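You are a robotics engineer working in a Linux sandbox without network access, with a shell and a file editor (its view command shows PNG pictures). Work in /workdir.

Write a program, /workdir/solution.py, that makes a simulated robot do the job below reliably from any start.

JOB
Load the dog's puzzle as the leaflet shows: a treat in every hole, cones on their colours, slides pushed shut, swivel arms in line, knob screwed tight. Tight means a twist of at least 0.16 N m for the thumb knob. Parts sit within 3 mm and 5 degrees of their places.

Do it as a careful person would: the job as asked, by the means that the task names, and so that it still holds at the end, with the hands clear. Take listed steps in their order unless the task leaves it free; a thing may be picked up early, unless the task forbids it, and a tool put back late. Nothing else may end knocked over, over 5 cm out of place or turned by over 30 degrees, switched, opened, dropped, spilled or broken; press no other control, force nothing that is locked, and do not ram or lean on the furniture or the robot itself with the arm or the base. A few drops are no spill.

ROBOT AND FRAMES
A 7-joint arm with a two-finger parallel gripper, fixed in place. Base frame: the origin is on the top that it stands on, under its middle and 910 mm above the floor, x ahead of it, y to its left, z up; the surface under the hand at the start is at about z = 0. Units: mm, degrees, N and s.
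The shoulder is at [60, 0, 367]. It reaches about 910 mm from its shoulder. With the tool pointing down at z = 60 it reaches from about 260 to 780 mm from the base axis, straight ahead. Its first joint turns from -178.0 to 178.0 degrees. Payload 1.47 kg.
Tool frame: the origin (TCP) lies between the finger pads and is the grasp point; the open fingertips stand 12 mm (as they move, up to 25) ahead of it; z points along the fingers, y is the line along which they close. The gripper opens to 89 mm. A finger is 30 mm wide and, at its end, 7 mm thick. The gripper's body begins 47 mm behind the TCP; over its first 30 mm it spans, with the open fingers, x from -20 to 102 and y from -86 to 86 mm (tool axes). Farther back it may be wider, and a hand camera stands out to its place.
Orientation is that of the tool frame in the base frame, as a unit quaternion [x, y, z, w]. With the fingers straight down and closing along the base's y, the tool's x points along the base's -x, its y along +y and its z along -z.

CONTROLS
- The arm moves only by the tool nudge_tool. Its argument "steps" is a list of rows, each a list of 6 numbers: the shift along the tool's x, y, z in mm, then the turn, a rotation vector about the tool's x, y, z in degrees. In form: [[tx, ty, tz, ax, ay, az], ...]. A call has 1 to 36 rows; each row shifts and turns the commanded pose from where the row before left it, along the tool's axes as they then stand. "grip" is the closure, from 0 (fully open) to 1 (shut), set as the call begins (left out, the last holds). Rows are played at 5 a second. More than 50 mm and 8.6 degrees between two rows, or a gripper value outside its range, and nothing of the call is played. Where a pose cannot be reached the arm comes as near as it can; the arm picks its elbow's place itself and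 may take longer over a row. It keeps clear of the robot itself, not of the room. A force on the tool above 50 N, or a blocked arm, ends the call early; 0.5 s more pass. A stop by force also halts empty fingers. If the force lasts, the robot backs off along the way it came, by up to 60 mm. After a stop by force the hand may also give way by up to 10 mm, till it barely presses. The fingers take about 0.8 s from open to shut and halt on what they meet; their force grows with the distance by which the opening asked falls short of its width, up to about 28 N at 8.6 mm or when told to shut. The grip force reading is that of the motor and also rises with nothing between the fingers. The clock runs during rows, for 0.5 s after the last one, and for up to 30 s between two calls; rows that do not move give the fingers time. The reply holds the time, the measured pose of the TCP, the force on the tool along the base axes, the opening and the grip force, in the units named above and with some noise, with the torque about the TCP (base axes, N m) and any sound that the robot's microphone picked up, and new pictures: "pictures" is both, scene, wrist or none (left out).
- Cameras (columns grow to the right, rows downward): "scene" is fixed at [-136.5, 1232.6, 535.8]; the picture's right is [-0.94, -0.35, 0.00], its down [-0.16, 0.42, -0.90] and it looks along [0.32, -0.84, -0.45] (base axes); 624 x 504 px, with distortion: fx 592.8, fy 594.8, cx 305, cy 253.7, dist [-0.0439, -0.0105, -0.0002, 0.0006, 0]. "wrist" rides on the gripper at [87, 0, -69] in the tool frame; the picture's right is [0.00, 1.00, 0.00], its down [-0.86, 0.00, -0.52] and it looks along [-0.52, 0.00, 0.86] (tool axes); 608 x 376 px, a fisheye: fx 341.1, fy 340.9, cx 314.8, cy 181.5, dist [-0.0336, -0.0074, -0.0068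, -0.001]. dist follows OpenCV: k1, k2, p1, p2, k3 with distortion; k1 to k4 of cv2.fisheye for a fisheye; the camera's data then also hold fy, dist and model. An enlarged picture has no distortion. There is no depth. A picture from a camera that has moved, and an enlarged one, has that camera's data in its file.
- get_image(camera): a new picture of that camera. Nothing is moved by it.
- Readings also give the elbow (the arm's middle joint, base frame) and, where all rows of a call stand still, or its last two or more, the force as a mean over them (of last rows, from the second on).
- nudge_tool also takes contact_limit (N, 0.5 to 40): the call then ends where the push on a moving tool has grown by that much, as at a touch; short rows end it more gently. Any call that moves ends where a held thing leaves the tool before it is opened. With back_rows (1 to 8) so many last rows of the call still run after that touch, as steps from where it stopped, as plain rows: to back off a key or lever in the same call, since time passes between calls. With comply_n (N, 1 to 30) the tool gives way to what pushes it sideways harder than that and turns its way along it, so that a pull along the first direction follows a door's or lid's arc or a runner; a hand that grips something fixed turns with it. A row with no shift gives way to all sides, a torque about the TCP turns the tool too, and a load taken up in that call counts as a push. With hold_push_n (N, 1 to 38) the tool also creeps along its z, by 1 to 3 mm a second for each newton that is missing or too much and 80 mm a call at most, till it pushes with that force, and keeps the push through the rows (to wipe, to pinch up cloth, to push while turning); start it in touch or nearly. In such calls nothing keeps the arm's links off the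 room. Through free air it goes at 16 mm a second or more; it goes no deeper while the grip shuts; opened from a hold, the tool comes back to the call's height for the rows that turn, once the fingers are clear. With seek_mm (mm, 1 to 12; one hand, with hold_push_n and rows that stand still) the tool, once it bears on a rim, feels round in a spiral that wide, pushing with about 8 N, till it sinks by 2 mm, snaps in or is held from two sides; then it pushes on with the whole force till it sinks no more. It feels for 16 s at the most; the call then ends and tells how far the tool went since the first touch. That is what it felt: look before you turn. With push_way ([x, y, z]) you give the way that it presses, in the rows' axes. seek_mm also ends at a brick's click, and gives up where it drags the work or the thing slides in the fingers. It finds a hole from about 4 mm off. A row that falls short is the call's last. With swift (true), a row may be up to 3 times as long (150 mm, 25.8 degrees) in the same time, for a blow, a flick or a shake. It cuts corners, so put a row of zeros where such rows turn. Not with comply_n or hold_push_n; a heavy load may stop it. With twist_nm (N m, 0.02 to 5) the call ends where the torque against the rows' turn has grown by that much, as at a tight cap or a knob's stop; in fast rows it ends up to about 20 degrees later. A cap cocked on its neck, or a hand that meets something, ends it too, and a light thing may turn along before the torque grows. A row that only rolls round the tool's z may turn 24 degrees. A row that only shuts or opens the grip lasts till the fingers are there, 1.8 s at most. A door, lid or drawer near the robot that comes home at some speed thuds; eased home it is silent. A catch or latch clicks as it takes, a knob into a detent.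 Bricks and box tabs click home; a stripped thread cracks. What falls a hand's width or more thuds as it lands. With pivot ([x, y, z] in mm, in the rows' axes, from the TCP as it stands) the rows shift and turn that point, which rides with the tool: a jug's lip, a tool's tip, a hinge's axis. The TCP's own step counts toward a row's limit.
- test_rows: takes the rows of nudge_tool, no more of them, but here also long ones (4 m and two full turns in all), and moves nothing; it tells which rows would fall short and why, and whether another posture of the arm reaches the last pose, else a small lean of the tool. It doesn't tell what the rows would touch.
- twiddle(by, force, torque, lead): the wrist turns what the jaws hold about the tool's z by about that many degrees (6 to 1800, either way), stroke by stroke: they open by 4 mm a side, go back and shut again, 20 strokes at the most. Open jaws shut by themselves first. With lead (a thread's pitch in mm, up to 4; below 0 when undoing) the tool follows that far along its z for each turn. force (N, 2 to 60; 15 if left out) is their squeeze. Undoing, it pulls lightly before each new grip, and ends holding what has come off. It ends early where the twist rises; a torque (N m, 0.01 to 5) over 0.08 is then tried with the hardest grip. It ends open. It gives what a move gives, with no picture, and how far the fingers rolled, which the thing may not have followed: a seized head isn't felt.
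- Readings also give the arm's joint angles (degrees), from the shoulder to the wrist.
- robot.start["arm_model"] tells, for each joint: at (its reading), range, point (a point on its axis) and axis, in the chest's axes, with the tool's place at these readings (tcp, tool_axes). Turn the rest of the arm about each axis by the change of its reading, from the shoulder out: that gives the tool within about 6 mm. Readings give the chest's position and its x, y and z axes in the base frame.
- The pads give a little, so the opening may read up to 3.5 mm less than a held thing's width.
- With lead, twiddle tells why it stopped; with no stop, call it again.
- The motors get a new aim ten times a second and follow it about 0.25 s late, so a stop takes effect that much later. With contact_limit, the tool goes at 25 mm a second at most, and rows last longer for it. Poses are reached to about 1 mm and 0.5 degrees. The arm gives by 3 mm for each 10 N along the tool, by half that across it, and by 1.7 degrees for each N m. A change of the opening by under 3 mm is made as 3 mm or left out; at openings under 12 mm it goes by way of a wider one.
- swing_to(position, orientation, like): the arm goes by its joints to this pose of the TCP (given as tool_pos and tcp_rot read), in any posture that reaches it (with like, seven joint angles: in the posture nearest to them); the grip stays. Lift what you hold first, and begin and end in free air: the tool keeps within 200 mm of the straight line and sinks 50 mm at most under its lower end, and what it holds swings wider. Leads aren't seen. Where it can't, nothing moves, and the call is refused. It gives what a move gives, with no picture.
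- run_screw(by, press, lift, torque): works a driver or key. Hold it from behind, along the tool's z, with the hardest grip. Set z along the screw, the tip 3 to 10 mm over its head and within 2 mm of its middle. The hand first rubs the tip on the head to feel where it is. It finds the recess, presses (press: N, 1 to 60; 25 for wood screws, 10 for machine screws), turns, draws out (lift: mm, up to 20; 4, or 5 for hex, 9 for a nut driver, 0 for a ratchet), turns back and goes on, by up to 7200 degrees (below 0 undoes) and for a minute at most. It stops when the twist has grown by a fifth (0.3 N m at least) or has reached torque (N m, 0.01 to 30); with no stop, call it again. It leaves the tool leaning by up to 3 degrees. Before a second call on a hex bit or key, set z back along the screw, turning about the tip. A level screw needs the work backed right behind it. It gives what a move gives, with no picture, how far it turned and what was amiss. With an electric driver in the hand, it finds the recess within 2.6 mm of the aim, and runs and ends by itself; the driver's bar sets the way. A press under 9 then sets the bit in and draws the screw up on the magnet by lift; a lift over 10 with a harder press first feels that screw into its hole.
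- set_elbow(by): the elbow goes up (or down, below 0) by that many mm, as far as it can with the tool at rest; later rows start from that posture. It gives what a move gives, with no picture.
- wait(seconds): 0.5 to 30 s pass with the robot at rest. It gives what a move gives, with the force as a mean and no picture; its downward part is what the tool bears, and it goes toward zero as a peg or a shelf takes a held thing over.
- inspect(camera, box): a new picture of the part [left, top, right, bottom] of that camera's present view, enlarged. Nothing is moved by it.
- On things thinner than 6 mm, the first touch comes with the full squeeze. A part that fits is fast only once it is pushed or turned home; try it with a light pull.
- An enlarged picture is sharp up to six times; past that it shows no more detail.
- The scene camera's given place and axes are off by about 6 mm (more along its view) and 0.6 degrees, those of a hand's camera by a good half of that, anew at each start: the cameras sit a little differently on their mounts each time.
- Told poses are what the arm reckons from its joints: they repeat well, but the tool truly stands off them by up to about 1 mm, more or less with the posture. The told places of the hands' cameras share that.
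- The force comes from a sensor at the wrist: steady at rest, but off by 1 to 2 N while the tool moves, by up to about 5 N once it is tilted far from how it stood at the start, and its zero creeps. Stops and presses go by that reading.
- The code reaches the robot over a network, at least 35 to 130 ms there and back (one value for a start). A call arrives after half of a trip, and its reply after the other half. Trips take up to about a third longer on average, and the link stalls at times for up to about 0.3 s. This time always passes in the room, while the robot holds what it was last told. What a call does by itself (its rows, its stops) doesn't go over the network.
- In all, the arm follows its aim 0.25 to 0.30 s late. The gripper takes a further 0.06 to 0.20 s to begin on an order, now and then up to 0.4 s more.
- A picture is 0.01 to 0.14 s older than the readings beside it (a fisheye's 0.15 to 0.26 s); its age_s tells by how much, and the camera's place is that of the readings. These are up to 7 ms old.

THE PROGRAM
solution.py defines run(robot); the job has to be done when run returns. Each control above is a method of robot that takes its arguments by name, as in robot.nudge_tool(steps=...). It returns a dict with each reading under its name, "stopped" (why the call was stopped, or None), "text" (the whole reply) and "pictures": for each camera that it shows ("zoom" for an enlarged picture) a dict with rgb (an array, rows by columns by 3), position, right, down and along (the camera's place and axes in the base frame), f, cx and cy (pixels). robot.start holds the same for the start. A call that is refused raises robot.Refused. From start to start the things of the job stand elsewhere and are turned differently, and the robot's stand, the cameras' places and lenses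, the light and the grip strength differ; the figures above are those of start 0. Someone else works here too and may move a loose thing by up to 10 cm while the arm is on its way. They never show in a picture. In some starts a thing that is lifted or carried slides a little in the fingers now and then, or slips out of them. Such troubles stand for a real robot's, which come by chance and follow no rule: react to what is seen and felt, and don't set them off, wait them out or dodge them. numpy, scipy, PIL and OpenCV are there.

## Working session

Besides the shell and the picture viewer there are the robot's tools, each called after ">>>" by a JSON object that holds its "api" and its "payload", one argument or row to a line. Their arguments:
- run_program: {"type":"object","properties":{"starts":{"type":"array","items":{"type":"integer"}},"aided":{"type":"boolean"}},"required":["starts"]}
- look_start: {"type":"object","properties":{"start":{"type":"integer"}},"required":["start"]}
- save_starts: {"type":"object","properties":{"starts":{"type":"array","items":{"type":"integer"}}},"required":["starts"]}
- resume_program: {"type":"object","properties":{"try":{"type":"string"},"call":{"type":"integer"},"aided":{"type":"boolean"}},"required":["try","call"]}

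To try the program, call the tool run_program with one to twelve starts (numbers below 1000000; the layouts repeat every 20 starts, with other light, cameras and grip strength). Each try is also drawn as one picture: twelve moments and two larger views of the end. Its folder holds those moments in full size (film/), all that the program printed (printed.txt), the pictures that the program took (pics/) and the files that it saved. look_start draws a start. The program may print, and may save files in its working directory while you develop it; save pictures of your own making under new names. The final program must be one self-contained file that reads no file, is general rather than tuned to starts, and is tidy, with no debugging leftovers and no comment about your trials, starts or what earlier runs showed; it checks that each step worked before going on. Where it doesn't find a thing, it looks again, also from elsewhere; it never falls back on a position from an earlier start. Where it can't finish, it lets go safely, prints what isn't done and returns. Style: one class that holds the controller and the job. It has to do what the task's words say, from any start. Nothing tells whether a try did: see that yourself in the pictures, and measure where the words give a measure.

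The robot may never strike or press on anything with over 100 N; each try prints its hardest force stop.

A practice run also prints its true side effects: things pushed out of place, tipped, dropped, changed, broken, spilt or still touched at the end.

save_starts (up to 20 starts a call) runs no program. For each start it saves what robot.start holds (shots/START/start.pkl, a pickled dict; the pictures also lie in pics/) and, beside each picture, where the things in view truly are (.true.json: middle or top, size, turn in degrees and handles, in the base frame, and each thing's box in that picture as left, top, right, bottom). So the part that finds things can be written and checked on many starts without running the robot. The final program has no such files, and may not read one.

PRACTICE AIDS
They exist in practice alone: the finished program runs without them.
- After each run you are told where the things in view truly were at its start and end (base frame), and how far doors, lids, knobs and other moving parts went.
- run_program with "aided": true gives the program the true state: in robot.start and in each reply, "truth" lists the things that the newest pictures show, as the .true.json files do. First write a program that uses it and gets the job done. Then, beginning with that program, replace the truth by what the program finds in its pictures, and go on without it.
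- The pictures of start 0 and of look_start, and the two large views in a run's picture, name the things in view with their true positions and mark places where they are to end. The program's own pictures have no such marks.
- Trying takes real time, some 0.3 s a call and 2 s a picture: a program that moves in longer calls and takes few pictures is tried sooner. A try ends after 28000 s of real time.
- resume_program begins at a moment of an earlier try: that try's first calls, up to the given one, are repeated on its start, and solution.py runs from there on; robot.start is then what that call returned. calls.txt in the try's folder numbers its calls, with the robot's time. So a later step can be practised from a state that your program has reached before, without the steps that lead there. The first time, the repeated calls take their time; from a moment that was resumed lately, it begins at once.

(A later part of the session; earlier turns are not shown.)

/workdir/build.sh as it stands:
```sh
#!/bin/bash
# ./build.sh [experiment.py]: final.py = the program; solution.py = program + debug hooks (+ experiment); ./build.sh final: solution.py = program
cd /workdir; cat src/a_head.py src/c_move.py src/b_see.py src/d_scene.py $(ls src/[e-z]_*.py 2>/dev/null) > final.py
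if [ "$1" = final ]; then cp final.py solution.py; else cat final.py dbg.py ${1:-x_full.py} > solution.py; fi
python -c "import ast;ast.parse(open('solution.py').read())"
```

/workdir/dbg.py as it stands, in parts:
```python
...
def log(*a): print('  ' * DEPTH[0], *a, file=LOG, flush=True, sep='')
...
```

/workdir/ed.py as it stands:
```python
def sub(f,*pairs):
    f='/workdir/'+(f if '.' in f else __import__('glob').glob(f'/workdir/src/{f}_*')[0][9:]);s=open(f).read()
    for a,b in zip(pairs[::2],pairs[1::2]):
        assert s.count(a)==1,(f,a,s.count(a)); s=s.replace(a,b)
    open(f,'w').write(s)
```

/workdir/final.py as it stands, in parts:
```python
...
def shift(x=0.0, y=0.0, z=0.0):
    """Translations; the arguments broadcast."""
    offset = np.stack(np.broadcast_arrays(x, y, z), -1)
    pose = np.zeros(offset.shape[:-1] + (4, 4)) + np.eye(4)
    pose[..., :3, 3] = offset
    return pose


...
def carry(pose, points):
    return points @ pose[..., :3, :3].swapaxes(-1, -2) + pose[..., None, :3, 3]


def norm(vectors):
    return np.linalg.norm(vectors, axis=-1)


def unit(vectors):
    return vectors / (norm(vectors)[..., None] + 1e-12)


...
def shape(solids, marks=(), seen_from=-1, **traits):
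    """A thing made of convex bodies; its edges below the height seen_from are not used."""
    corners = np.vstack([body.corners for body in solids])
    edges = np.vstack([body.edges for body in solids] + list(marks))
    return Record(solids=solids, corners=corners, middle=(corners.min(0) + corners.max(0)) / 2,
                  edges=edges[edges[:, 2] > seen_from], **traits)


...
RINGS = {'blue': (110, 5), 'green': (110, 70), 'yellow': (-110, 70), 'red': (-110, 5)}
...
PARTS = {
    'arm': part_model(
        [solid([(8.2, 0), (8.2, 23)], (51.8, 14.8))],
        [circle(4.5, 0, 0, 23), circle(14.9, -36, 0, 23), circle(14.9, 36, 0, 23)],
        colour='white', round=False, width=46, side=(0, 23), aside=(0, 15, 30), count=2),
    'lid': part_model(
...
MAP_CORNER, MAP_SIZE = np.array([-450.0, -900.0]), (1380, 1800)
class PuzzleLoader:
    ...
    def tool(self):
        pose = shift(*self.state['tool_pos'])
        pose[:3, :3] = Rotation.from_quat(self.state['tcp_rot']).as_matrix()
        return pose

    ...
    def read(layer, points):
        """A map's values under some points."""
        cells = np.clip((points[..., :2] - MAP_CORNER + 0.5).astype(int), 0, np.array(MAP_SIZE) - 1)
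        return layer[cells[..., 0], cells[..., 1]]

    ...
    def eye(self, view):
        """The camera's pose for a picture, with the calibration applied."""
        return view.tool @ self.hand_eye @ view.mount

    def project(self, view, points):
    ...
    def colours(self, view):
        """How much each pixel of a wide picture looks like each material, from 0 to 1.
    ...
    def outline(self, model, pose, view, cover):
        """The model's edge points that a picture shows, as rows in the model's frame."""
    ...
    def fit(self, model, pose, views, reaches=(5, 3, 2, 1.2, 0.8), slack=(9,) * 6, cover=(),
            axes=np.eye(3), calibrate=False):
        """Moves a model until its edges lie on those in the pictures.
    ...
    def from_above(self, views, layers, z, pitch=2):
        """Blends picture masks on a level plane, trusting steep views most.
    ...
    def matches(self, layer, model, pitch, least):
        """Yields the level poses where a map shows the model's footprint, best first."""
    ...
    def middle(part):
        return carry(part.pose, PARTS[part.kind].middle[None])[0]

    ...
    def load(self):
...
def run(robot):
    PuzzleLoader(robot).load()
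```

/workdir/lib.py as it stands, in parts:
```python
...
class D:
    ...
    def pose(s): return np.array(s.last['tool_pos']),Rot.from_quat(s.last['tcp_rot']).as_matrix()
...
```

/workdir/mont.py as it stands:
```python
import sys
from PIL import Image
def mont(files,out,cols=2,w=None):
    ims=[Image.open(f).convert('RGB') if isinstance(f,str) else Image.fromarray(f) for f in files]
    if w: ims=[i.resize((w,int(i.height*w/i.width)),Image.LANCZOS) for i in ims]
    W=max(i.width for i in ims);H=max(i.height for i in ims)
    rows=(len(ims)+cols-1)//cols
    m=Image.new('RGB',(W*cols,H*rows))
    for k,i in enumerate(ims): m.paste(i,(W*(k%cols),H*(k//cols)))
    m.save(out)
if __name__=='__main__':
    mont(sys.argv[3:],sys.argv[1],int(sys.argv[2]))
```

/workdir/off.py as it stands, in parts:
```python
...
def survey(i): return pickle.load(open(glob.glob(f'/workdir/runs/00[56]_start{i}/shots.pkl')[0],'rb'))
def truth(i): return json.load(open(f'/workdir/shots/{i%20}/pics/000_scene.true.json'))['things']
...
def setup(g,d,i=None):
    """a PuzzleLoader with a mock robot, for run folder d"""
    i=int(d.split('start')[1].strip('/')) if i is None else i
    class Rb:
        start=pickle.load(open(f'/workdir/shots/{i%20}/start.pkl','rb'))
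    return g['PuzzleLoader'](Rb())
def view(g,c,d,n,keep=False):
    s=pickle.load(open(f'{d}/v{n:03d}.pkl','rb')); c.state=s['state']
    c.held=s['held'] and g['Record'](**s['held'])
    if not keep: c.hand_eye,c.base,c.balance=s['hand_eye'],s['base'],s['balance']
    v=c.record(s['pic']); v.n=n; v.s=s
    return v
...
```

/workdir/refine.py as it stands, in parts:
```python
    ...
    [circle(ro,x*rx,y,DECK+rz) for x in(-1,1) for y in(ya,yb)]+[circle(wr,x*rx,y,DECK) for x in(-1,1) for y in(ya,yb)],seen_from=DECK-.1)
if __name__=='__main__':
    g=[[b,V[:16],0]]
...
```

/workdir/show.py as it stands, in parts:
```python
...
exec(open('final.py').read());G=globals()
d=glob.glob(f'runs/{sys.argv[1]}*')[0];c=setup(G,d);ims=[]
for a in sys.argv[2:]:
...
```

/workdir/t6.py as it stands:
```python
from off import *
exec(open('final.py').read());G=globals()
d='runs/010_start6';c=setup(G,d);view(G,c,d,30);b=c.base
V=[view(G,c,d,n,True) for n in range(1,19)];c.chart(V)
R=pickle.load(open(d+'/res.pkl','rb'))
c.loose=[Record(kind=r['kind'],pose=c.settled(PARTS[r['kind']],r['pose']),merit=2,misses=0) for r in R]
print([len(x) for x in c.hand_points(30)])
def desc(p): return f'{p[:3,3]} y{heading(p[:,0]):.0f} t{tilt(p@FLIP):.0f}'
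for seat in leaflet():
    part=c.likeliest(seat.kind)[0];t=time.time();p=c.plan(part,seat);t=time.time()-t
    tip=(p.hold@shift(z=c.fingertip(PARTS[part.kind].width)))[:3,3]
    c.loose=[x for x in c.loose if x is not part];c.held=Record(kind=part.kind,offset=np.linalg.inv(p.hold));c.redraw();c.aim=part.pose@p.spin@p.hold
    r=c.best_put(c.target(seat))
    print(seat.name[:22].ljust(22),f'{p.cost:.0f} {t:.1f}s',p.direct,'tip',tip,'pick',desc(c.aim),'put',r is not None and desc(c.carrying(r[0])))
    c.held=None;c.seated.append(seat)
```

View /workdir/pics/a.png

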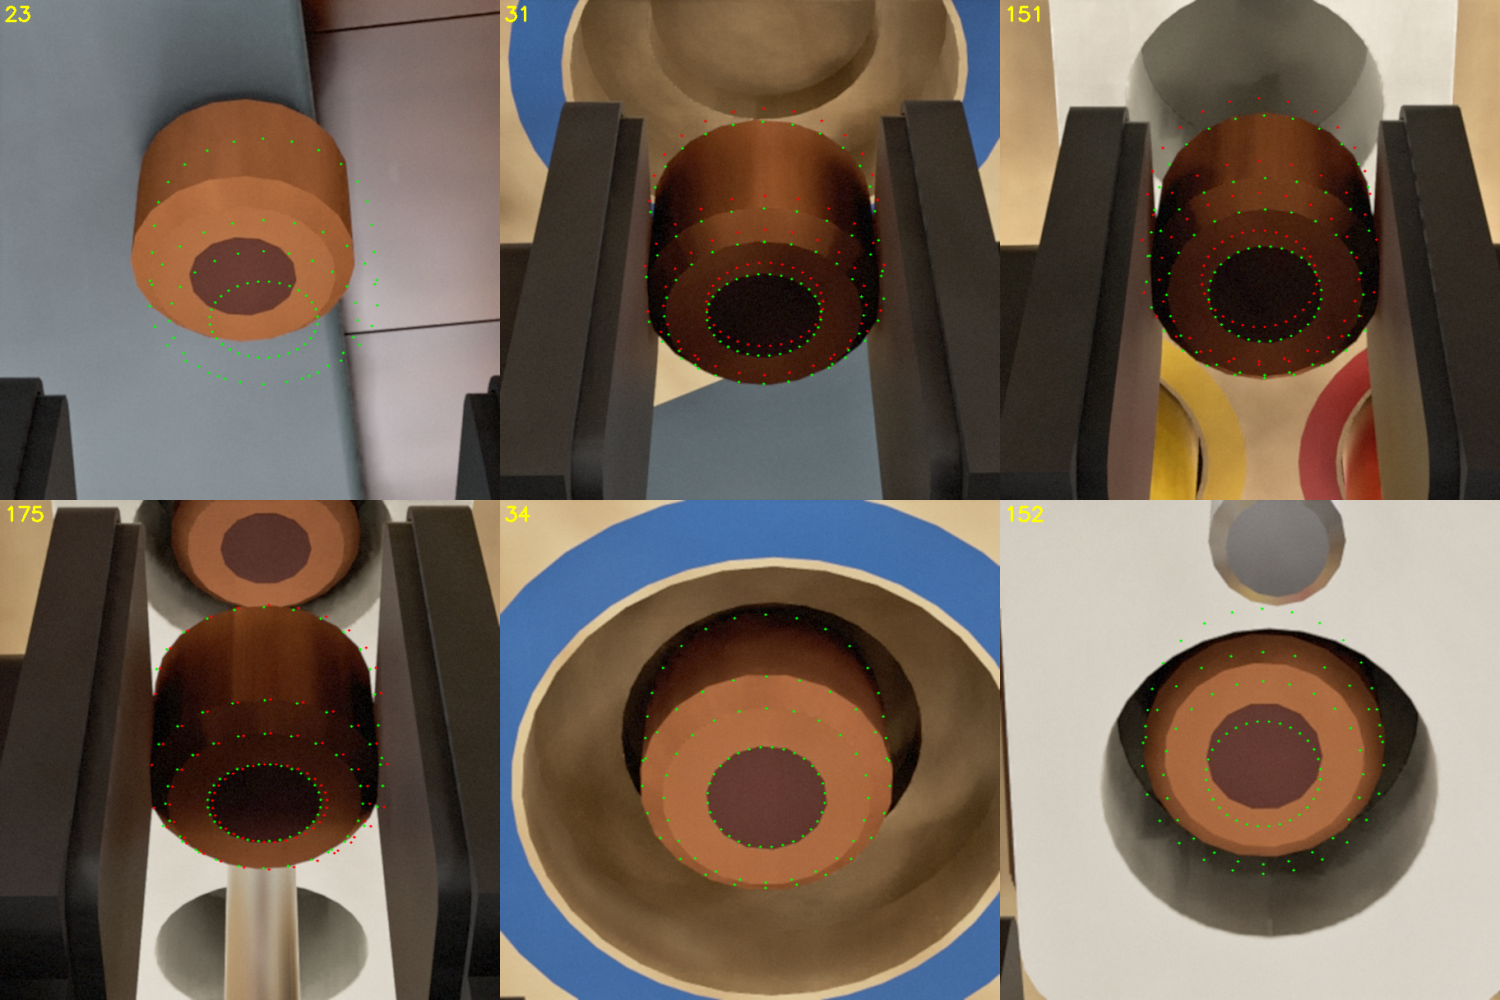

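```bash
cd /workdir; sed -i "s#d=glob.glob(f'runs/{sys.argv\[1\]}\*')\[0\]#d=sorted(glob.glob(f'runs/{sys.argv[1]}*'),key=len)[0]#" show.py; python show.py 012_start1 221:l 223:l 224:l 229:l 231:h 232:h; python -c "
from off import *
for t in truth(1):
    if 'knob' in t['name']: print(t)"
```

```text
231 0.71 [ 0.25  0.49 -0.58  0.27 -6.01  0.03]
232 0.65 [-0.54 -0.05  0.5   0.07 -0.26  0.01]
```

View /workdir/pics/a.png

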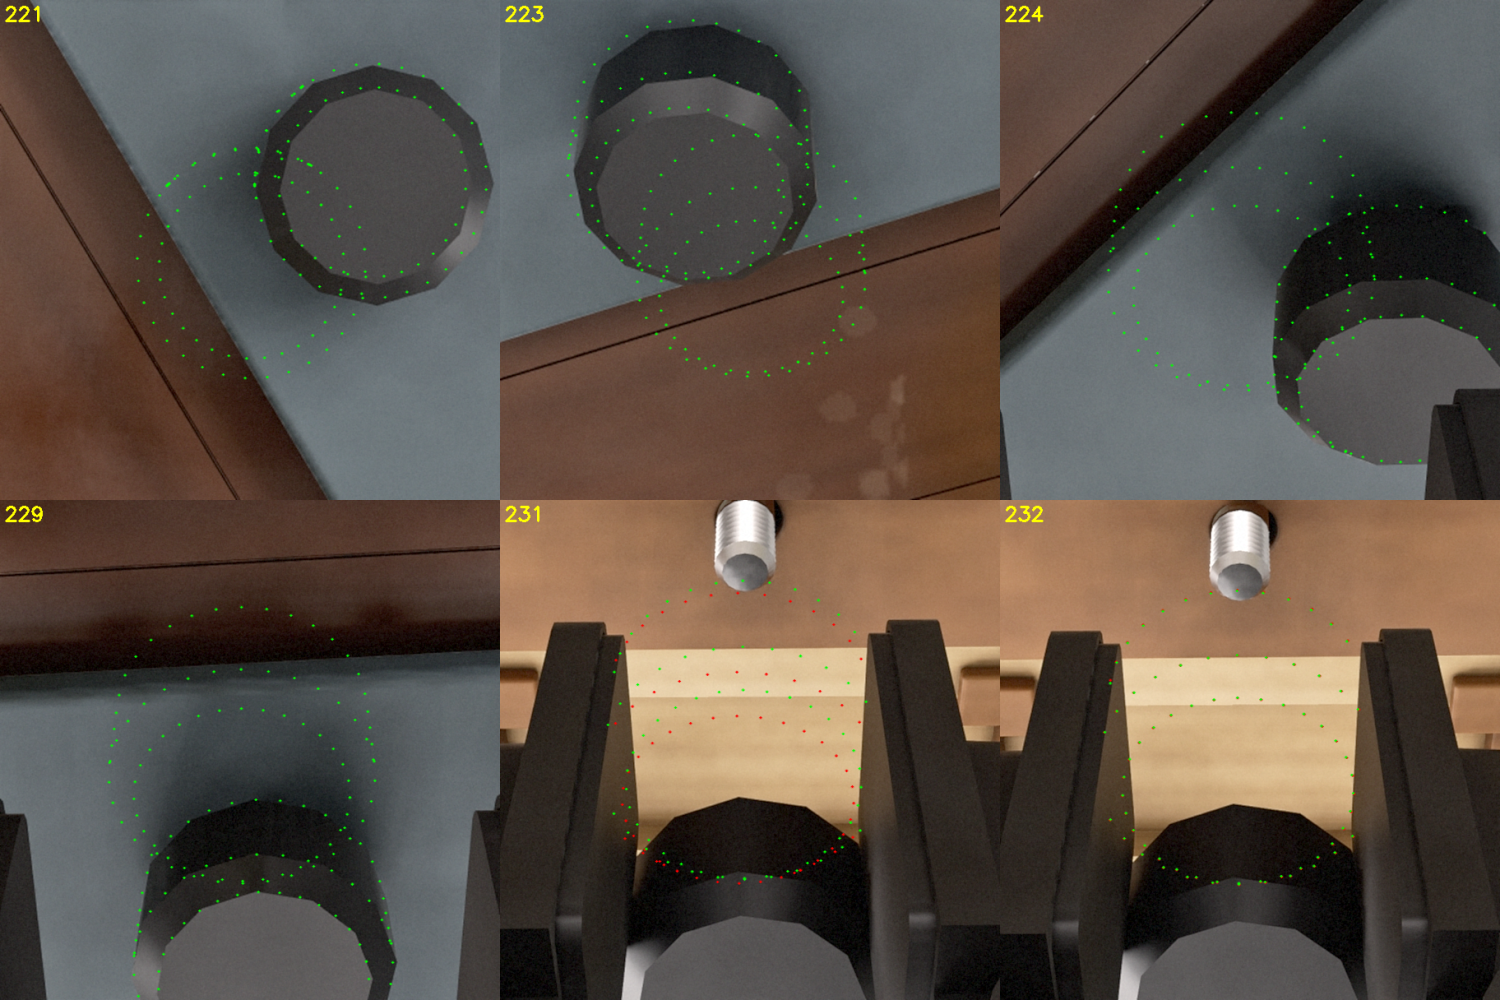

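```bash
cd /workdir; cat > t8.py <<'E'
"""true vs false fit scores on the close-ups of past runs"""
from off import *
import sys,re
from multiprocessing import Pool
exec(open('final.py').read());G=globals()
def job(d):
    c=setup(G,d);L=open(d+'/log.txt').read();out=[];rng=np.random.default_rng(0)
    for who,n,sc in sorted(set((m[1],int(m[2]),0) for m in re.finditer(r'fit (pick|see_held) \[v(\d+)\] ([\d.]+)',L))):
        if d.endswith('012_start1') and n>=224: continue
        v=view(G,c,d,n)
        if who=='pick':
            P=[p for p in v.s['loose']]
            px=[norm(c.project(v,carry(p['pose'],PARTS[p['kind']].middle[None]))[0]-np.array(v.rgb.shape[1::-1])/2) for p in P]
            p=P[int(np.argmin(px))];kind,p0=p['kind'],p['pose'];kw=dict(slack=(4,4,.5,.1,.1,3));R=(4,3,2,1.2,.8,.6);ax=np.eye(3)
        else:
            kind=c.held.kind;v.hand=v.hand[:8];p0=v.tool@c.held.offset;ax=v.tool[:3,:3];kw=dict(slack=(4,1,4,1,8,1),axes=ax);R=(4,3,2,1.2,.8,.5)
        m=PARTS[kind];p1,s1=c.fit(m,p0,[v],R,**kw);fs=[]
        for k in range(8):
            a=rng.uniform(0,6.28);r=rng.uniform(6,20)
            dd=r*np.array([np.cos(a),np.sin(a),0]) if who=='pick' else ax@(r*np.array([np.cos(a),0,np.sin(a)]))
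            p2,s2=c.fit(m,shift(*dd)@p1,[v],R,**kw)
            e=c.project(v,carry(p2,m.corners))-c.project(v,carry(p1,m.corners))
            if norm(e).mean()*norm(p1[:3,3]-c.eye(v)[:3,3])/v.focal[0]>2: fs.append(s2)
        out.append((d[5:],who,kind if kind not in RINGS else 'cone',n,s1,max(fs+[0])))
    return out
R=sum(Pool(4).map(job,[f'runs/{x}' for x in sys.argv[1:] or ['012_start1','012_start6','012_start15','010_start6']]),[])
for who in ('pick','see_held'):
    for k in sorted({r[2] for r in R}):
        A=np.array([r[4:] for r in R if r[1]==who and r[2]==k]);w=min((r for r in R if r[1]==who and r[2]==k),key=lambda r:r[4])
        print(f'{who:9}{k:6} n{len(A):3} true min {A[:,0].min():.2f} med {np.median(A[:,0]):.2f} | false max {A[:,1].max():.2f} med {np.median(A[:,1]):.2f}',w[0],w[3])
E
nproc; time python t8.py
```

```text
2
pick     arm    n  6 true min 1.00 med 1.00 | false max 0.59 med 0.47 012_start15 132
pick     cone   n 13 true min 0.41 med 1.00 | false max 0.72 med 0.48 012_start6 122
pick     knob   n  2 true min 0.93 med 0.95 | false max 0.66 med 0.47 012_start15 194
pick     lid    n  3 true min 0.79 med 1.00 | false max 0.54 med 0.53 012_start6 188
pick     slide  n  5 true min 0.97 med 0.99 | false max 0.73 med 0.47 012_start6 77
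pick     treat  n 31 true min 0.66 med 0.98 | false max 0.86 med 0.59 012_start1 117
see_held arm    n  6 true min 0.48 med 0.99 | false max 1.00 med 0.58 012_start6 164
see_held cone   n 13 true min 0.94 med 0.99 | false max 0.94 med 0.83 012_start15 126
see_held knob   n  2 true min 0.90 med 0.93 | false max 0.78 med 0.74 012_start15 196
see_held lid    n  3 true min 0.91 med 0.99 | false max 0.76 med 0.72 012_start6 190
see_held slide  n  7 true min 0.94 med 0.98 | false max 0.85 med 0.71 012_start15 79
see_held treat  n 32 true min 0.90 med 0.98 | false max 0.93 med 0.78 012_start1 201
real	0m6.030s
user	0m11.030s
sys	0m0.815s
```

```bash
cd /workdir; python - <<'E'
from ed import sub
sub('b','''        if blur not in view.blurs:
            view.blurs[blur] = cv2.GaussianBlur(view.rgb + np.float32(2), (0, 0),
                                                0.7 * 2 ** (blur / 2))
        ticks = np.arange(-9, 10) * stride
        pixels = self.project(view, points[:, None] + ticks[:, None] * across[:, None])
        profile = cv2.remap(view.blurs[blur], pixels, None, cv2.INTER_LINEAR,
                            borderMode=cv2.BORDER_REPLICATE)
        profile /= 2 * np.sqrt(profile.mean(1, keepdims=True))     # so that dark edges count too
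''','''        image, grain = self.blurred(view, blur)
        ticks = np.arange(-9, 10) * stride
        probes = points[:, None] + ticks[:, None] * across[:, None]
        profile = np.mean([cv2.remap(image, self.project(view, probes + side * run[:, None]), None,
                                     cv2.INTER_LINEAR, borderMode=cv2.BORDER_REPLICATE)
                           for side in (-0.33, 0, 0.33)], 0)
        profile /= 2 * np.sqrt(profile.mean(1, keepdims=True))     # so that dark edges count too
''','''        across = np.cross(unit(sight), edges[:, 3:6] @ pose[:3, :3].T)
        length = edges[:, 12] * norm(across)
''','''        run = edges[:, 12:13] * edges[:, 3:6] @ pose[:3, :3].T
        across = np.cross(unit(sight), run)
        length = norm(across)
''','''        trust = summit[row, best] * np.clip((peak - 0.08) / 0.2, 0, 1)
''','''        trust = summit[row, best] * np.clip((peak - K0 - K1 * grain) / (K2 + K3 * grain), 0, 1)
''','''    def find_edges(self''','''    @staticmethod
    def blurred(view, level):
        """A picture blurred by some half octaves, and the size of the steps that its grain makes."""
        if level not in view.blurs:
            width = 0.7 * 2 ** (level / 2)
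            image = cv2.GaussianBlur(view.rgb + np.float32(2), (0, 0), width)
            span = max(round(2 * width), 1)
            root = np.sqrt(image[::span, ::span])
            view.blurs[level] = image, np.quantile(norm(np.diff(root, axis=0)), 0.3)
        return view.blurs[level]

    def find_edges(self''')
sub('b','''            close = np.abs(offset - slopes @ change) < 0.35 + 0.45 * pixel
            score = (length * trust * close).sum() / length.sum()
        return pose, score
''','''        return pose, self.agreement(model, pose, views, cover)

    def agreement(self, model, pose, views, cover=()):
        """The share of a placed model's visible edges that the pictures show in their places."""
        found = total = 0
        for view in views:
            edges = self.outline(model, pose, view, cover)
            if len(edges) > 5:
                hit = self.find_edges(view, pose, edges, K4)
                close = abs(hit.offset) < K5 + 0.45 * hit.pixel
                found, total = found + (hit.length * hit.trust)[close].sum(), total + hit.length.sum()
        return found / max(total, 1)
''','start, score = pose, 0.0','start = pose')
sub('a','FLIP = np','import os\nK0,K1,K2,K3,K4,K5=eval(os.environ.get("K","0.04,2,0.1,2,1.5,.35"))\nFLIP = np')
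E
./build.sh; for K in 0.04,2,0.1,2,1.5,.35 0.04,2,0.1,2,2.5,.35 0.1,2,0.2,2,2.5,.35; do echo $K; K=$K python t8.py; done
```

```text
0.04,2,0.1,2,1.5,.35
pick     arm    n  6 true min 0.99 med 1.00 | false max 0.49 med 0.45 012_start1 190
pick     cone   n 13 true min 0.16 med 1.00 | false max 0.35 med 0.29 012_start6 122
pick     knob   n  2 true min 0.87 med 0.89 | false max 0.31 med 0.25 012_start6 196
pick     lid    n  3 true min 0.83 med 0.99 | false max 0.49 med 0.41 012_start6 188
pick     slide  n  5 true min 0.83 med 0.95 | false max 0.59 med 0.38 012_start15 76
pick     treat  n 31 true min 0.17 med 0.93 | false max 0.43 med 0.27 012_start1 117
see_held arm    n  6 true min 0.41 med 0.99 | false max 0.99 med 0.43 012_start6 164
see_held cone   n 13 true min 0.87 med 0.92 | false max 0.73 med 0.63 012_start15 108
see_held knob   n  2 true min 0.80 med 0.81 | false max 0.48 med 0.48 012_start6 198
see_held lid    n  3 true min 0.86 med 0.88 | false max 0.71 med 0.66 012_start6 190
see_held slide  n  7 true min 0.79 med 0.94 | false max 0.56 med 0.46 012_start6 89
see_held treat  n 32 true min 0.82 med 0.90 | false max 0.67 med 0.48 012_start1 201
0.04,2,0.1,2,2.5,.35
pick     arm    n  6 true min 0.98 med 1.00 | false max 0.45 med 0.42 012_start1 190
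pick     cone   n 13 true min 0.13 med 1.00 | false max 0.35 med 0.23 012_start6 122
pick     knob   n  2 true min 0.82 med 0.82 | false max 0.25 med 0.22 012_start6 196
pick     lid    n  3 true min 0.83 med 0.90 | false max 0.48 med 0.45 012_start6 188
pick     slide  n  5 true min 0.78 med 0.90 | false max 0.55 med 0.35 012_start15 76
pick     treat  n 31 true min 0.14 med 0.89 | false max 0.38 med 0.26 012_start1 117
see_held arm    n  6 true min 0.37 med 0.96 | false max 0.94 med 0.42 012_start6 164
see_held cone   n 13 true min 0.73 med 0.81 | false max 0.66 med 0.58 012_start15 97
see_held knob   n  2 true min 0.78 med 0.81 | false max 0.42 med 0.39 012_start6 198
see_held lid    n  3 true min 0.83 med 0.84 | false max 0.65 med 0.62 012_start6 190
see_held slide  n  7 true min 0.76 med 0.83 | false max 0.54 med 0.41 012_start6 89
see_held treat  n 32 true min 0.56 med 0.83 | false max 0.59 med 0.40 012_start15 180
0.1,2,0.2,2,2.5,.35
pick     arm    n  6 true min 0.98 med 1.00 | false max 0.44 med 0.41 012_start1 190
pick     cone   n 13 true min 0.10 med 1.00 | false max 0.30 med 0.17 012_start6 122
pick     knob   n  2 true min 0.81 med 0.81 | false max 0.25 med 0.20 012_start6 196
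pick     lid    n  3 true min 0.74 med 0.90 | false max 0.47 med 0.46 012_start6 188
pick     slide  n  5 true min 0.78 med 0.89 | false max 0.55 med 0.29 012_start15 76
pick     treat  n 31 true min 0.11 med 0.89 | false max 0.36 med 0.23 012_start1 117
see_held arm    n  6 true min 0.37 med 0.96 | false max 0.94 med 0.39 012_start6 164
see_held cone   n 13 true min 0.73 med 0.83 | false max 0.66 med 0.54 012_start1 129
see_held knob   n  2 true min 0.77 med 0.80 | false max 0.52 med 0.47 012_start6 198
see_held lid    n  3 true min 0.83 med 0.84 | false max 0.66 med 0.62 012_start6 190
see_held slide  n  7 true min 0.76 med 0.79 | false max 0.53 med 0.39 012_start6 89
see_held treat  n 32 true min 0.55 med 0.82 | false max 0.59 med 0.39 012_start15 180
```

```bash
cd /workdir; python show.py 012_start6 120:l 121:l 122:l 163:b 164:h 165:h; cp pics/a.png pics/b.png; python show.py 012_start1 114:l 116:l 117:l 119:l 120:l 121:l; grep -n -A8 "fit pick \[v122" runs/012_start6/log.txt | cut -c1-200; grep -n -B3 -A8 "fit see_held \[v164" runs/012_start6/log.txt | cut -c1-200;  grep -n -B6 -A8 "fit pick \[v117" runs/012_start1/log.txt | cut -c1-200
```

```text
164 0.41 [ 0.45  0.16 -1.32 -0.07 -0.65  0.12]
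353:    fit pick [v122] 0.43 d[-0.1  0.1 -0.   0.  -0.   0. ]
354-  <pick -> False (0.1)
355-  >study {kind=red pose=<[ -1.7 444.8   0.6] y6.9 t0.0> merit=2.00} @560.6 #453
356-    measure {kind=red pose=<[-31.1 492.3   1. ] y-2.2 t0.6> merit=1.96} [v124,v126] -> 0.84 (0.1)
357-  <study -> {kind=red pose=<[-31.  492.1   0.6] y-5.9 t0.0> merit=2.00} (1.2)
358-  plan {kind=red pose=<[-31.  492.1   0.6] y-5.9 t0.0> merit=2.00} red cone -> {cost=2.21 hold=<[ 0.   0.  37.8] y0.0 t0.0> direct=True} (1.0)
359-  >pick {kind=red pose=<[-31.  492.1   0.6] y-5.9 t0.0> merit=2.00} {cost=2.21 hold=<[ 0.   0.  37.8] y0.0 t0.0> direct=True} @568.5 #461
360-    . #462 nudge_tool g=0.44 [-36.8, 456.2, 171.1] F[0.3, 0.3, -1.3] w48.8 0.1N   
361-    fit pick [v127] 1.00 d[-0.2 -0.  -0.4 -0.  -0.  -0. ]
491-      best_put {cost=0} -> arr(1, 4, 4) (0.0)
492-      fit see_base [v163] 0.92 d[-0.6  0.3  0.4  0.  -0.   0.1]
493-      see_base  -> True (0.1)
494:      fit see_held [v164] 0.48 d[-0.1 -0.9  1.4  0.5  0.1 -0.1]
495:      fit see_held [v164] 1.00 d[-0.2 -2.4  2.4 -4.3 -0.2  0.1]
496-      see_held  -> True (0.1)
497-      best_put {cost=0} -> arr(1, 4, 4) (0.0)
498-    <line_up -> arr(1, 4, 4) (0.3)
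499-    . #621 nudge_tool g=-1.00 [354.0, 94.2, 86.9] F[-0.2, 0.7, -1.3] w46.0 24.7N stopped in row 7: the force on the tool changed by as much as was asked; the commanded pose now lies on the ro  
500-    lower <[354.   93.4  87.2] y-88.6 t14.3> 1 -> True (0.0)
501-    . #622 nudge_tool g=0.40 [354.0, 94.2, 86.8] F[-0.3, 0.7, -1.3] w53.6 0.2N   
502-  <place -> True (0.4)
503-  >sits upper swivel arm @768.6 #623
249-  >study {kind=slide pose=<[ 112.9 -167.5    1.1] y51.3 t0.8> merit=1.01} @471.2 #386
250-    measure {kind=slide pose=<[ 112.9 -167.5    1.1] y51.3 t0.8> merit=1.01} [v114,v116] -> 0.99 (0.1)
251-  <study -> {kind=slide pose=<[ 113.5 -166.3    1. ] y51.8 t0.0> merit=2.00} (1.6)
252-  plan {kind=slide pose=<[ 113.5 -166.3    1. ] y51.8 t0.0> merit=2.00} right slide -> {cost=16.27 hold=<[ 0.2  0.6 41.7] y75.0 t20.0> direct=True} (0.5)
253-  >pick {kind=slide pose=<[ 113.5 -166.3    1. ] y51.8 t0.0> merit=2.00} {cost=16.27 hold=<[ 0.2  0.6 41.7] y75.0 t20.0> direct=True} @483.4 #394
254-    . #395 nudge_tool g=0.73 [94.0, -199.0, 160.7] F[0.5, 0.9, 0.6] w24.3 0.0N   
255:    fit pick [v117] 0.99 d[ 0.2  0.3 -0.4 -0.   0.   0. ]
256-    lower <[ 114.1 -166.5   42.2] y-53.2 t20.0> -> True (0.0)
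257-    . #402 nudge_tool g=0.86 [113.7, -165.8, 41.8] F[0.3, 1.4, 1.4] w16.0 19.3N   
258-  <pick -> True (0.2)
259-  >place right slide @497.6 #403
260-    >line_up right slide @497.6 #403
261-      best_put {cost=0} -> arr(4, 4, 4) (0.0)
262-      fit see_base [v118] 0.97 d[ 0.1  0.2 -0.3 -0.   0.   0.1]
263-      see_base  -> True (0.1)Traceback (most recent call last):
  File "/workdir/show.py", line 10, in <module>
    m=PARTS[c.held.kind];v.hand=v.hand[:8];p0=v.tool@c.held.offset;draw(c,v,m,p0,im=im,col=(255,0,0))
            ^^^^^^^^^^^
AttributeError: 'NoneType' object has no attribute 'kind'
```

View /workdir/pics/b.png

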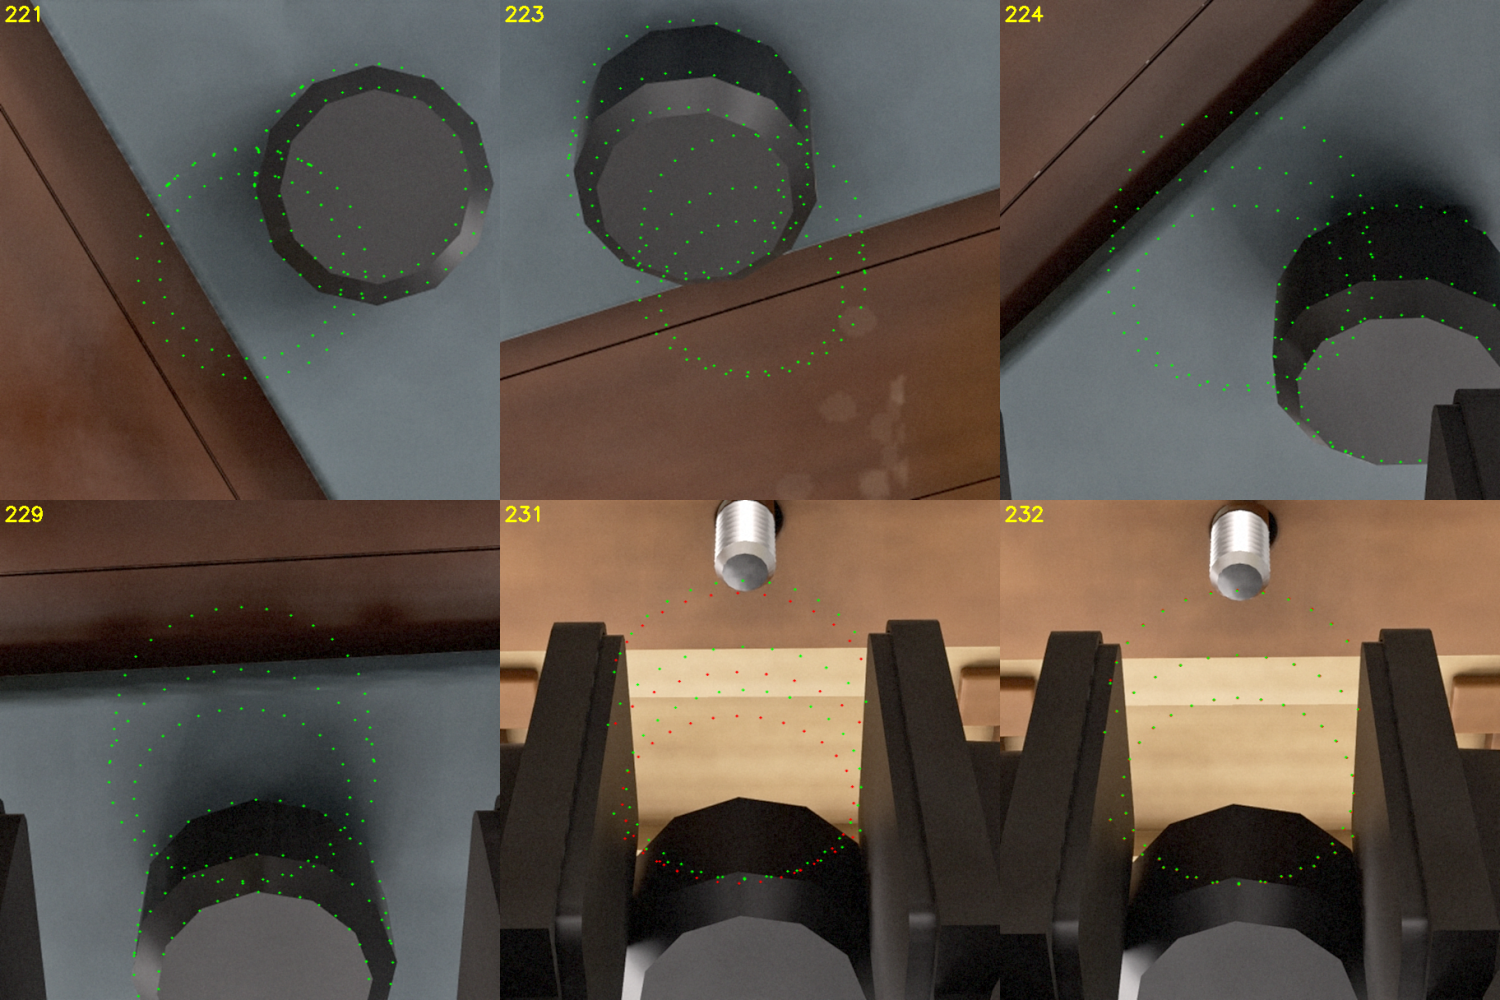

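```bash
cd /workdir; head -50 t4.py t5.py t7.py | cut -c1-220; sed -n 1,12p runs/012_start1/log.txt | cut -c1-200; python -c "
from off import *
print([(t['name'],t.get('middle')) for t in truth(1)])
S=survey(1);print(len(S),S[0].keys())"
```

```text
==> t4.py <==
from off import *
import sys
exec(open('final.py').read())
class Rb:
    def __init__(s,i): s.start=pickle.load(open(f'/workdir/shots/{i%20}/start.pkl','rb'))
c=PuzzleLoader(Rb(6));st=c.state
print(c.forward(np.array([st['joint angles']]))[0],c.tool())
P=np.array([shift(400,100,50)@turn(Z,y)@turn(Y,p)@FLIP for y in range(0,360,15) for p in range(-45,46,15)])
t=time.time();q,ok=c.inverse(P);print(ok.mean(),time.time()-t,q[:7])
t=time.time();print(c.hazard(q)[:7],time.time()-t,[len(x) for x in c.hand_points(30)])
V=load(c,survey(6));c.base=c.spot_base(V);c.hand_eye=step([-5.3,-1.2,7.3,-.39,.21,-.02])
t=time.time();c.chart(V);print(time.time()-t);c.take_stock(V);print(time.time()-t)
for p in c.loose: print(p.kind,p.pose[:3,3],tilt(p.pose).round(),round(p.merit,2))

==> t5.py <==
from off import *
exec(open('final.py').read());G=globals()
d='runs/011_start6';c=setup(G,d);m=view(G,c,d,0).mount
print(m[:3,3],c.lens.mount[:3,3])
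for n in [1,2,3,12,13,14,19,20,21,22,23,28,29,30,31,34,72,102,105,141,142]:
    v=view(G,c,d,n);print(n,v.s['call'],gap(m,v.mount),v.tool[:3,:3]@gap(m,v.mount)[:3])
print(gap(np.eye(4),c.hand_eye))

==> t7.py <==
exec(open('t6.py').read().split("print([len")[0])
c.redraw()
for p in ([321,18,60],[386,19,60],[250,46,56],[353,129,106],[456,293,33]):
  for t in (0,10,-10,20):
    P=(shift(*p)@turn(Z,heading(np.array(p)-c.shoulder))@turn(Y,t)@FLIP)[None];q,ok=c.inverse(P)
    pl=c.forward(q)[1][0]
    print(p,t,q[0].round(),ok,c.cramped(q).round(1),c.arm_strain(P).round(1),pl[5].round(),pl[6].round(),c.read(c.elbow_room,pl[5:]))
>look_round 0 @1.1 #1
  . #2 nudge_tool g=0.00 [358.2, 112.1, 419.6] F[0.2, 0.1, -0.1] w88.9 0.0N   
  >calibrate [v1,v2,v3,v4,v5,v6,v7,v8] @43.0 #36
    fit calibrate [v12,v13,v14,v15,v16,v17,v18] 0.89 d[ 1.  -1.5  0.7 -0.   0.1  3.9]
  <calibrate -> True (2.6)
<look_round -> True (8.5)
>fill treat under the blue cone @73.5 #57
  >study {kind=treat pose=<[156.  389.7   0.7] y-0.6 t0.7> merit=1.63} @73.5 #57
    measure {kind=treat pose=<[156.  389.7   0.7] y-0.6 t0.7> merit=1.63} [v20,v22] -> 0.97 (0.1)
  <study -> {kind=treat pose=<[156.7 389.6   2.1] y-0.7 t0.0> merit=2.00} (2.1)
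  plan {kind=treat pose=<[156.7 389.6   2.1] y-0.7 t0.0> merit=2.00} treat under the blue cone -> {cost=22.85 hold=<[ 1.9  0.  32.8] y0.0 t10.0> direct=True} (0.6)
  >pick {kind=treat pose=<[156.7 389.6   2.1] y-0.7 t0.0> merit=2.00} {cost=22.85 hold=<[ 1.9  0.  32.8] y0.0 t10.0> direct=True} @87.5 #65
[('dog puzzle base', None), ('dog treat', None), ('dog treat', None), ('dog treat', None), ('dog treat', None), ('dog treat', None), ('dog treat', None), ('dog treat', None), ('dog treat', None), ('dog treat', None), ('dog treat', None), ('red cone', None), ('yellow cone', None), ('green cone', None), ('blue cone', None), ('slide cover', None)]
11 dict_keys(['position', 'right', 'down', 'along', 'f', 'cx', 'cy', 'fy', 'dist', 'model', 'age_s', 'rgb', 'tool', 'tag', 'truth', 'q', 'w'])
```

```bash
cd /workdir; python - <<'E'
from off import *
T={}
for i in range(20):
    S=survey(i);L=[]
    for s in S:
        for t in s['truth'] or []:
            key=[k for k in t if k.startswith('middle') or k.startswith('top')]
            if i==1 and not L: print(t)
            p=np.array(t[key[0]])
            if not any(n==t['name'] and np.linalg.norm(p-q)<5 for n,q in L): L.append((t['name'],p))
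    T[i]=L
    from collections import Counter
    print(i,len(L),{k:v for k,v in Counter(n for n,_ in L).items()} if i<2 else '')
pickle.dump(T,open('truth.pkl','wb'))
E
```

```text
0 0 {}
1 0 {}
2 0 
3 0 
4 0 
5 0 
6 0 
7 0 
8 0 
9 0 
10 0 
11 0 
12 0 
13 0 
14 0 
15 0 
16 0 
17 0 
18 0 
19 0 
```

```bash
cd /workdir; sed -i 's/norm((c.middle(p)-q)\[:2\])/norm(c.middle(p)[:2]-q[:2])/' t9.py; time python t9.py
```

```text
           0 ar 1.51  li 1.61  sl 1.31  tr MISS10 /1.44x10  kn 1.46  [490 -98]bl MISS1 /1.60x1  gr MISS1 /1.80x1  ye MISS1 /1.86x1  re MISS1 /1.55x1  
           1 ar 1.24  li 1.54  sl MISS1 1.25  tr MISS10 /1.53x10  kn MISS1   bl MISS1 /1.66x1  gr MISS1 /1.72x1  ye MISS1 /1.74x1  re MISS1 /1.67x1  
           2 ar 1.56/0.99x1  li 1.44  sl 1.23  tr MISS10 /1.39x10  kn 1.45  [434  -5]bl MISS1 /1.49x1  gr MISS1 /1.58x1  ye MISS1 /1.74x1  re MISS1 /1.60x1  
           3 ar MISS1 1.66  li 1.55/0.93x1  sl 1.25  tr MISS10 /1.49x10  kn 1.06/0.91x1  [246  -9]bl MISS1 /1.45x1  gr MISS1 /1.77x1  ye MISS1 /1.95x1  re MISS1 /1.74x1  
           4 ar 1.68  li 1.75/0.91x1  sl 1.31  tr MISS10 /1.40x10  kn 1.48  [  97 -516]bl MISS1 /1.81x1  gr MISS1 /1.59x1  ye MISS1 /1.68x1  re MISS1 /1.92x1  
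           5 ar 1.55  li 1.73  sl 1.06  tr MISS10 /1.44x10  kn 1.34  [ 350 -181]bl MISS1 /1.49x1  gr MISS1 /1.73x1  ye MISS1 /1.61x1  re MISS1 /1.51x1  
           6 ar 1.40  li 1.39  sl 1.03  tr MISS10 /1.51x10  kn 1.34  [ 110 -273]bl MISS1 /1.54x1  gr MISS1 /1.41x1  ye MISS1 /1.63x1  re MISS1 /1.53x1  
           7 ar 1.49  li 1.39  sl 1.09  tr MISS10 /1.49x10  kn 1.15  [ 502 -137]bl MISS1 /1.77x1  gr MISS1 /1.67x1  ye MISS1 /1.65x1  re MISS1 /1.70x1  
           8 ar 1.17/1.01x4  li 1.45  sl 1.11  tr MISS10 /1.39x7  kn 1.44  [  94 -572]bl MISS1 /1.43x1  gr MISS1 /1.84x1  ye MISS1 /1.64x1  re MISS1 /1.38x1  
           9 ar 1.38  li 1.52  sl MISS2 /1.50x2  tr 0.94  kn 1.59  [ 368 -251]bl MISS1 /1.33x1  gr MISS1 /1.51x1  ye MISS1 /1.65x1  re MISS1   
          10 ar 1.42  li 1.57  sl 1.19  tr MISS10 /1.45x10  kn 1.31  [ 389 -132]bl MISS1 /1.36x1  gr MISS1 /1.45x1  ye MISS1 /1.63x1  re MISS1 /1.60x1  
          11 ar 1.58  li 1.63  sl 1.15  tr MISS10 /1.39x10  kn 1.40  [ 453 -191]bl MISS1 /1.70x1  gr MISS1 /1.30x1  ye MISS1 /1.79x1  re MISS1 /1.47x1  
          12 ar 1.40  li 1.73  sl 1.06  tr MISS10 /1.46x10  kn 1.41  [  51 -447]bl MISS1 /1.62x1  gr MISS1 /1.16x1  ye MISS1 /1.63x1  re MISS1 /1.37x1  
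          13 ar 1.37/1.07x2  li 1.52  sl MISS1 1.34  tr MISS10 /1.47x10  kn 1.54  [ 154 -358]bl MISS1 /1.52x1  gr MISS1 /1.48x1  ye MISS1 /1.59x1  re MISS1 /1.56x1  
          14 ar MISS1 1.46  li 1.64  sl 1.08  tr MISS10 /1.40x10  kn 1.33  [502  67]bl MISS1 /1.86x1  gr MISS1 /1.52x1  ye MISS1 /1.75x1  re MISS1 /1.89x1  
          15 ar 1.53  li 1.81  sl 1.27  tr MISS10 /1.43x10  kn 1.57  [ 457 -348]bl MISS1 /1.57x1  gr MISS1 /1.43x1  ye MISS1 /1.58x1  re MISS1 /1.45x1  
          16 ar 1.52  li 1.63  sl 1.07  tr MISS10 /1.44x10  kn 1.50  [ 464 -164]bl MISS1 /1.61x1  gr MISS1 /1.78x1  ye MISS1 /1.61x1  re MISS1 /1.63x1  
          17 ar 1.16/0.99x1  li 1.18  sl MISS2 /1.30x2  tr 0.97  kn 1.14  [471  11]bl MISS1 /1.38x1  gr MISS1 /1.37x1  ye MISS1 /1.46x1  re MISS1 /1.48x1  
          18 ar 1.56/0.91x1  li 1.73  sl 1.07  tr MISS10 /1.42x9  kn 1.40  [ 471 -283]bl MISS1 /1.85x1  gr MISS1 /1.51x1  ye MISS1 /1.57x1  re MISS1 /1.05x1  
          19 ar 1.51  li 1.82  sl 1.41  tr MISS10 /1.36x10  kn 1.47  [ 299 -355]bl MISS1 /1.51x1  gr MISS1 /1.37x1  ye MISS1 /1.53x1  re MISS1 /1.67x1  
  012_start1 ar 1.49/0.99x1  li 1.46  sl 0.99  tr MISS10 /1.60x10  kn MISS1   bl MISS1 /1.84x1  gr MISS1 /1.77x1  ye MISS1   re MISS1 /1.81x1  
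  012_start6 ar 1.56/1.08x2  li 1.48  sl 1.02  tr MISS10 /1.56x10  kn 1.43  [ 114 -273]bl MISS1 /1.72x1  gr MISS1 /1.93x1  ye MISS1 /1.89x1  re MISS1 /1.84x1  
 012_start15 ar 1.68  li 1.80  sl 1.51  tr MISS10 /1.64x10  kn 1.62/1.36x5  [ 451 -356]bl MISS1 /1.56x1  gr MISS1 /1.81x1  ye MISS1 /1.88x1  re MISS1 /1.82x1  
real	1m18.983s
user	2m28.634s
sys	0m2.122s
```

```bash
cd /workdir; python -c "
from off import *
print(truth(1)[1]); print(truth(9)[-1])"
```

```text
{'name': 'dog treat', 'centre': [542.0, 559.0, 8.0], 'size': [22.0, 22.0, 16.0], 'yaw': 39.0, 'tilt': 0, 'foot_top_z': [0.0, 16.0], 'box': [88, 295, 102, 310]}
{'name': 'slide cover', 'centre': [210.0, -120.0, 24.0], 'size': [50.0, 46.0, 28.0], 'yaw': -123.0, 'tilt': 0, 'foot_top_z': [10.0, 38.0], 'box': [309, 194, 325, 206]}
```

```bash
cd /workdir; sed -i "s/np.array(t\['middle_mm'\].*\]\])) for t/np.array(t['centre'])) for t/" t9.py; sed -i "s/if len(TT)==m.count:/miss=[q[:2].astype(int) for q in TT if not any(norm(c.middle(p)[:2]-q[:2])<16 for p in P)]\n        if len(TT)==m.count:/; s/f'MISS{m.count-len(R)} '/f'MISS{m.count-len(R)}'+''.join(map(str,miss))+' '/" t9.py; python t9.py 1 3 8 9 13 14 17 18 012_start1 012_start15
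```

```text
           1 ar 1.24  li 1.54  sl MISS1[ 114 -166] 1.25  tr 1.15  kn MISS1   bl 1.66  gr 1.72  ye 1.74  re 1.67  
           3 ar MISS1 1.66  li 1.55/0.93x1  sl 1.25  tr 1.28  kn 1.06/0.91x1  [246  -9]bl 1.45  gr 1.77  ye 1.95  re 1.74  
           8 ar 1.17/1.01x4  li 1.45  sl 1.11  tr MISS8[537 405][463 287][499 223][440 -27][152  97][656 107][644 265][421  74] 1.38/1.25x5  kn 1.44  [  94 -572]bl MISS1[694 151] /1.43x1  gr MISS1[500 -77] /1.84x1  ye 1.64  re MISS1[730  27] /1.38x1  
           9 ar 1.38  li 1.52  sl 1.07  tr 0.94  kn 1.59  [ 368 -251]bl 1.33  gr 1.51  ye 1.65  re MISS1[ 16 231]   
          13 ar 1.37/1.07x2  li 1.52  sl MISS1[ 485 -224] 1.34  tr 0.98  kn 1.54  [ 154 -358]bl 1.52  gr 1.48  ye 1.59  re 1.56  
          14 ar MISS1 1.46  li 1.64  sl 1.08  tr 1.22  kn 1.33  [502  67]bl 1.86  gr 1.52  ye 1.75  re 1.89  
          17 ar 1.16/0.99x1  li 1.18  sl 1.10  tr 0.97  kn 1.14  [471  11]bl 1.38  gr 1.37  ye 1.46  re 1.48  
          18 ar 1.56/0.91x1  li 1.73  sl 1.07  tr MISS1[ 32 228] 1.19  kn 1.40  [ 471 -283]bl 1.85  gr 1.51  ye 1.57  re 1.05  
  012_start1 ar 1.49/0.99x1  li 1.46  sl 0.99  tr 1.37  kn MISS1   bl 1.84  gr 1.77  ye MISS1[365 613]   re 1.81  
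 012_start15 ar 1.68  li 1.80  sl 1.51  tr 1.09  kn 1.62/1.36x5  [ 451 -356]bl 1.56  gr 1.81  ye 1.88  re 1.82  
```

```bash
cd /workdir; cat > t10.py <<'E'
"""t10.py i:x,y:colour ... crops of the nearest survey view + mask + map"""
exec(open('t9.py').read().split("if __name__")[0])
ims=[];cache={}
for a in sys.argv[1:]:
    i,xy,col=a.split(':');i=int(i) if i.isdigit() else i
    if i not in cache: cache[i]=prep(i)
    c,V=cache[i];p=np.array(eval(xy)+(15,),float)
    for v in V: c.colours(v)
    def ok(v):
        u=c.project(v,p[None])[0].astype(int);return 0<=u[0]<608 and 0<=u[1]<376 and v.usable[u[1],u[0]]
    W=sorted([v for v in V if ok(v)],key=lambda v:norm(c.eye(v)[:3,3]-p));v=W[0];u=c.project(v,p[None])[0]
    crop=lambda im:cv2.resize(cv2.getRectSubPix(im,(80,80),tuple(map(float,u))),(240,240),interpolation=cv2.INTER_CUBIC)
    (m,),w=c.from_above(V,lambda v:([c.colours(v)[col]],v.usable),18);k=((p[:2]-MAP_CORNER)/2).astype(int)
    mm=m[k[0]-40:k[0]+40,k[1]-40:k[1]+40];room=c.elbow_room[::2,::2][k[0]-40:k[0]+40,k[1]-40:k[1]+40]
    im3=cv2.resize((np.dstack([mm,mm,np.maximum(mm,(room<-25)*.6)])*255).astype(np.uint8),(240,240))
    im=np.vstack([crop((255*(v.rgb/255.)**.7).astype(np.uint8)),crop(np.dstack([(255*v.masks[col]).astype(np.uint8)]*3)),im3]);cv2.putText(im,a.replace('_start','s'),(3,14),0,.45,(255,255,0),1);ims.append(im)
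    px=v.rgb[int(u[1])-1:int(u[1])+2,int(u[0])-1:int(u[0])+2].reshape(-1,3).mean(0);l=(px/255)**2.2*c.balance
    print(a,len(W),px.round(),'warm',round((l[0]-l[2])/c.counter_warmth,2),'bright',round(l[1]/c.counter_warmth,2),'r/g',round(l[0]/l[1],2),'g/b',round(l[1]/l[2],2),'cw',round(float(c.counter_warmth),3),c.balance,[round(float(s),2) for q,s in c.matches(m,[x for x in PARTS.values() if x.colour==col][-1 if col=='brown' and 'T' in os.environ else 0],2,.15) if norm(q[:2,3]-p[:2])<30])
cv2.imwrite('pics/a.png',np.hstack(ims)[...,::-1])
E
python - <<'E'
import pickle
print([ (p['kind'],p['pose'][:3,3].round()) for p in pickle.load(open('/workdir/runs/012_start1/v223.pkl','rb'))['loose']])
E
python t10.py 1:436,-192:black 012_start1:436,-192:black 012_start1:365,613:yellow 9:16,231:red 1:114,-166:brown 13:485,-224:brown 18:32,228:brown
```

```text
[('knob', array([ 397., -202.,   10.])), ('knob', array([ 416., -201.,    9.])), ('knob', array([196., -46.,  -0.])), ('knob', array([240., -56.,   1.])), ('knob', array([ 240., -100.,    1.])), ('knob', array([ 105., -138.,   -0.])), ('knob', array([235., 337.,  -1.])), ('knob', array([ 160., -111.,    1.])), ('knob', array([162., -86.,   0.]))]
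1:436,-192:black 2 [46. 27. 20.] warm 0.24 bright 0.1 r/g 2.88 g/b 1.89 cw 0.07 [0.91 1.   0.98] [0.37]
012_start1:436,-192:black 7 [40. 19. 10.] warm 0.41 bright 0.09 r/g 4.52 g/b 4.36 cw 0.035 [0.9  1.   0.97] [0.42]
012_start1:365,613:yellow 7 [200. 154.  31.] warm 14.87 bright 9.5 r/g 1.59 g/b 36.52 cw 0.035 [0.9  1.   0.97] [0.86]Traceback (most recent call last):
  File "/workdir/t10.py", line 11, in <module>
    W=sorted([v for v in V if ok(v)],key=lambda v:norm(c.eye(v)[:3,3]-p));v=W[0];u=c.project(v,p[None])[0]
                                                                            ~^^^
IndexError: list index out of range
```

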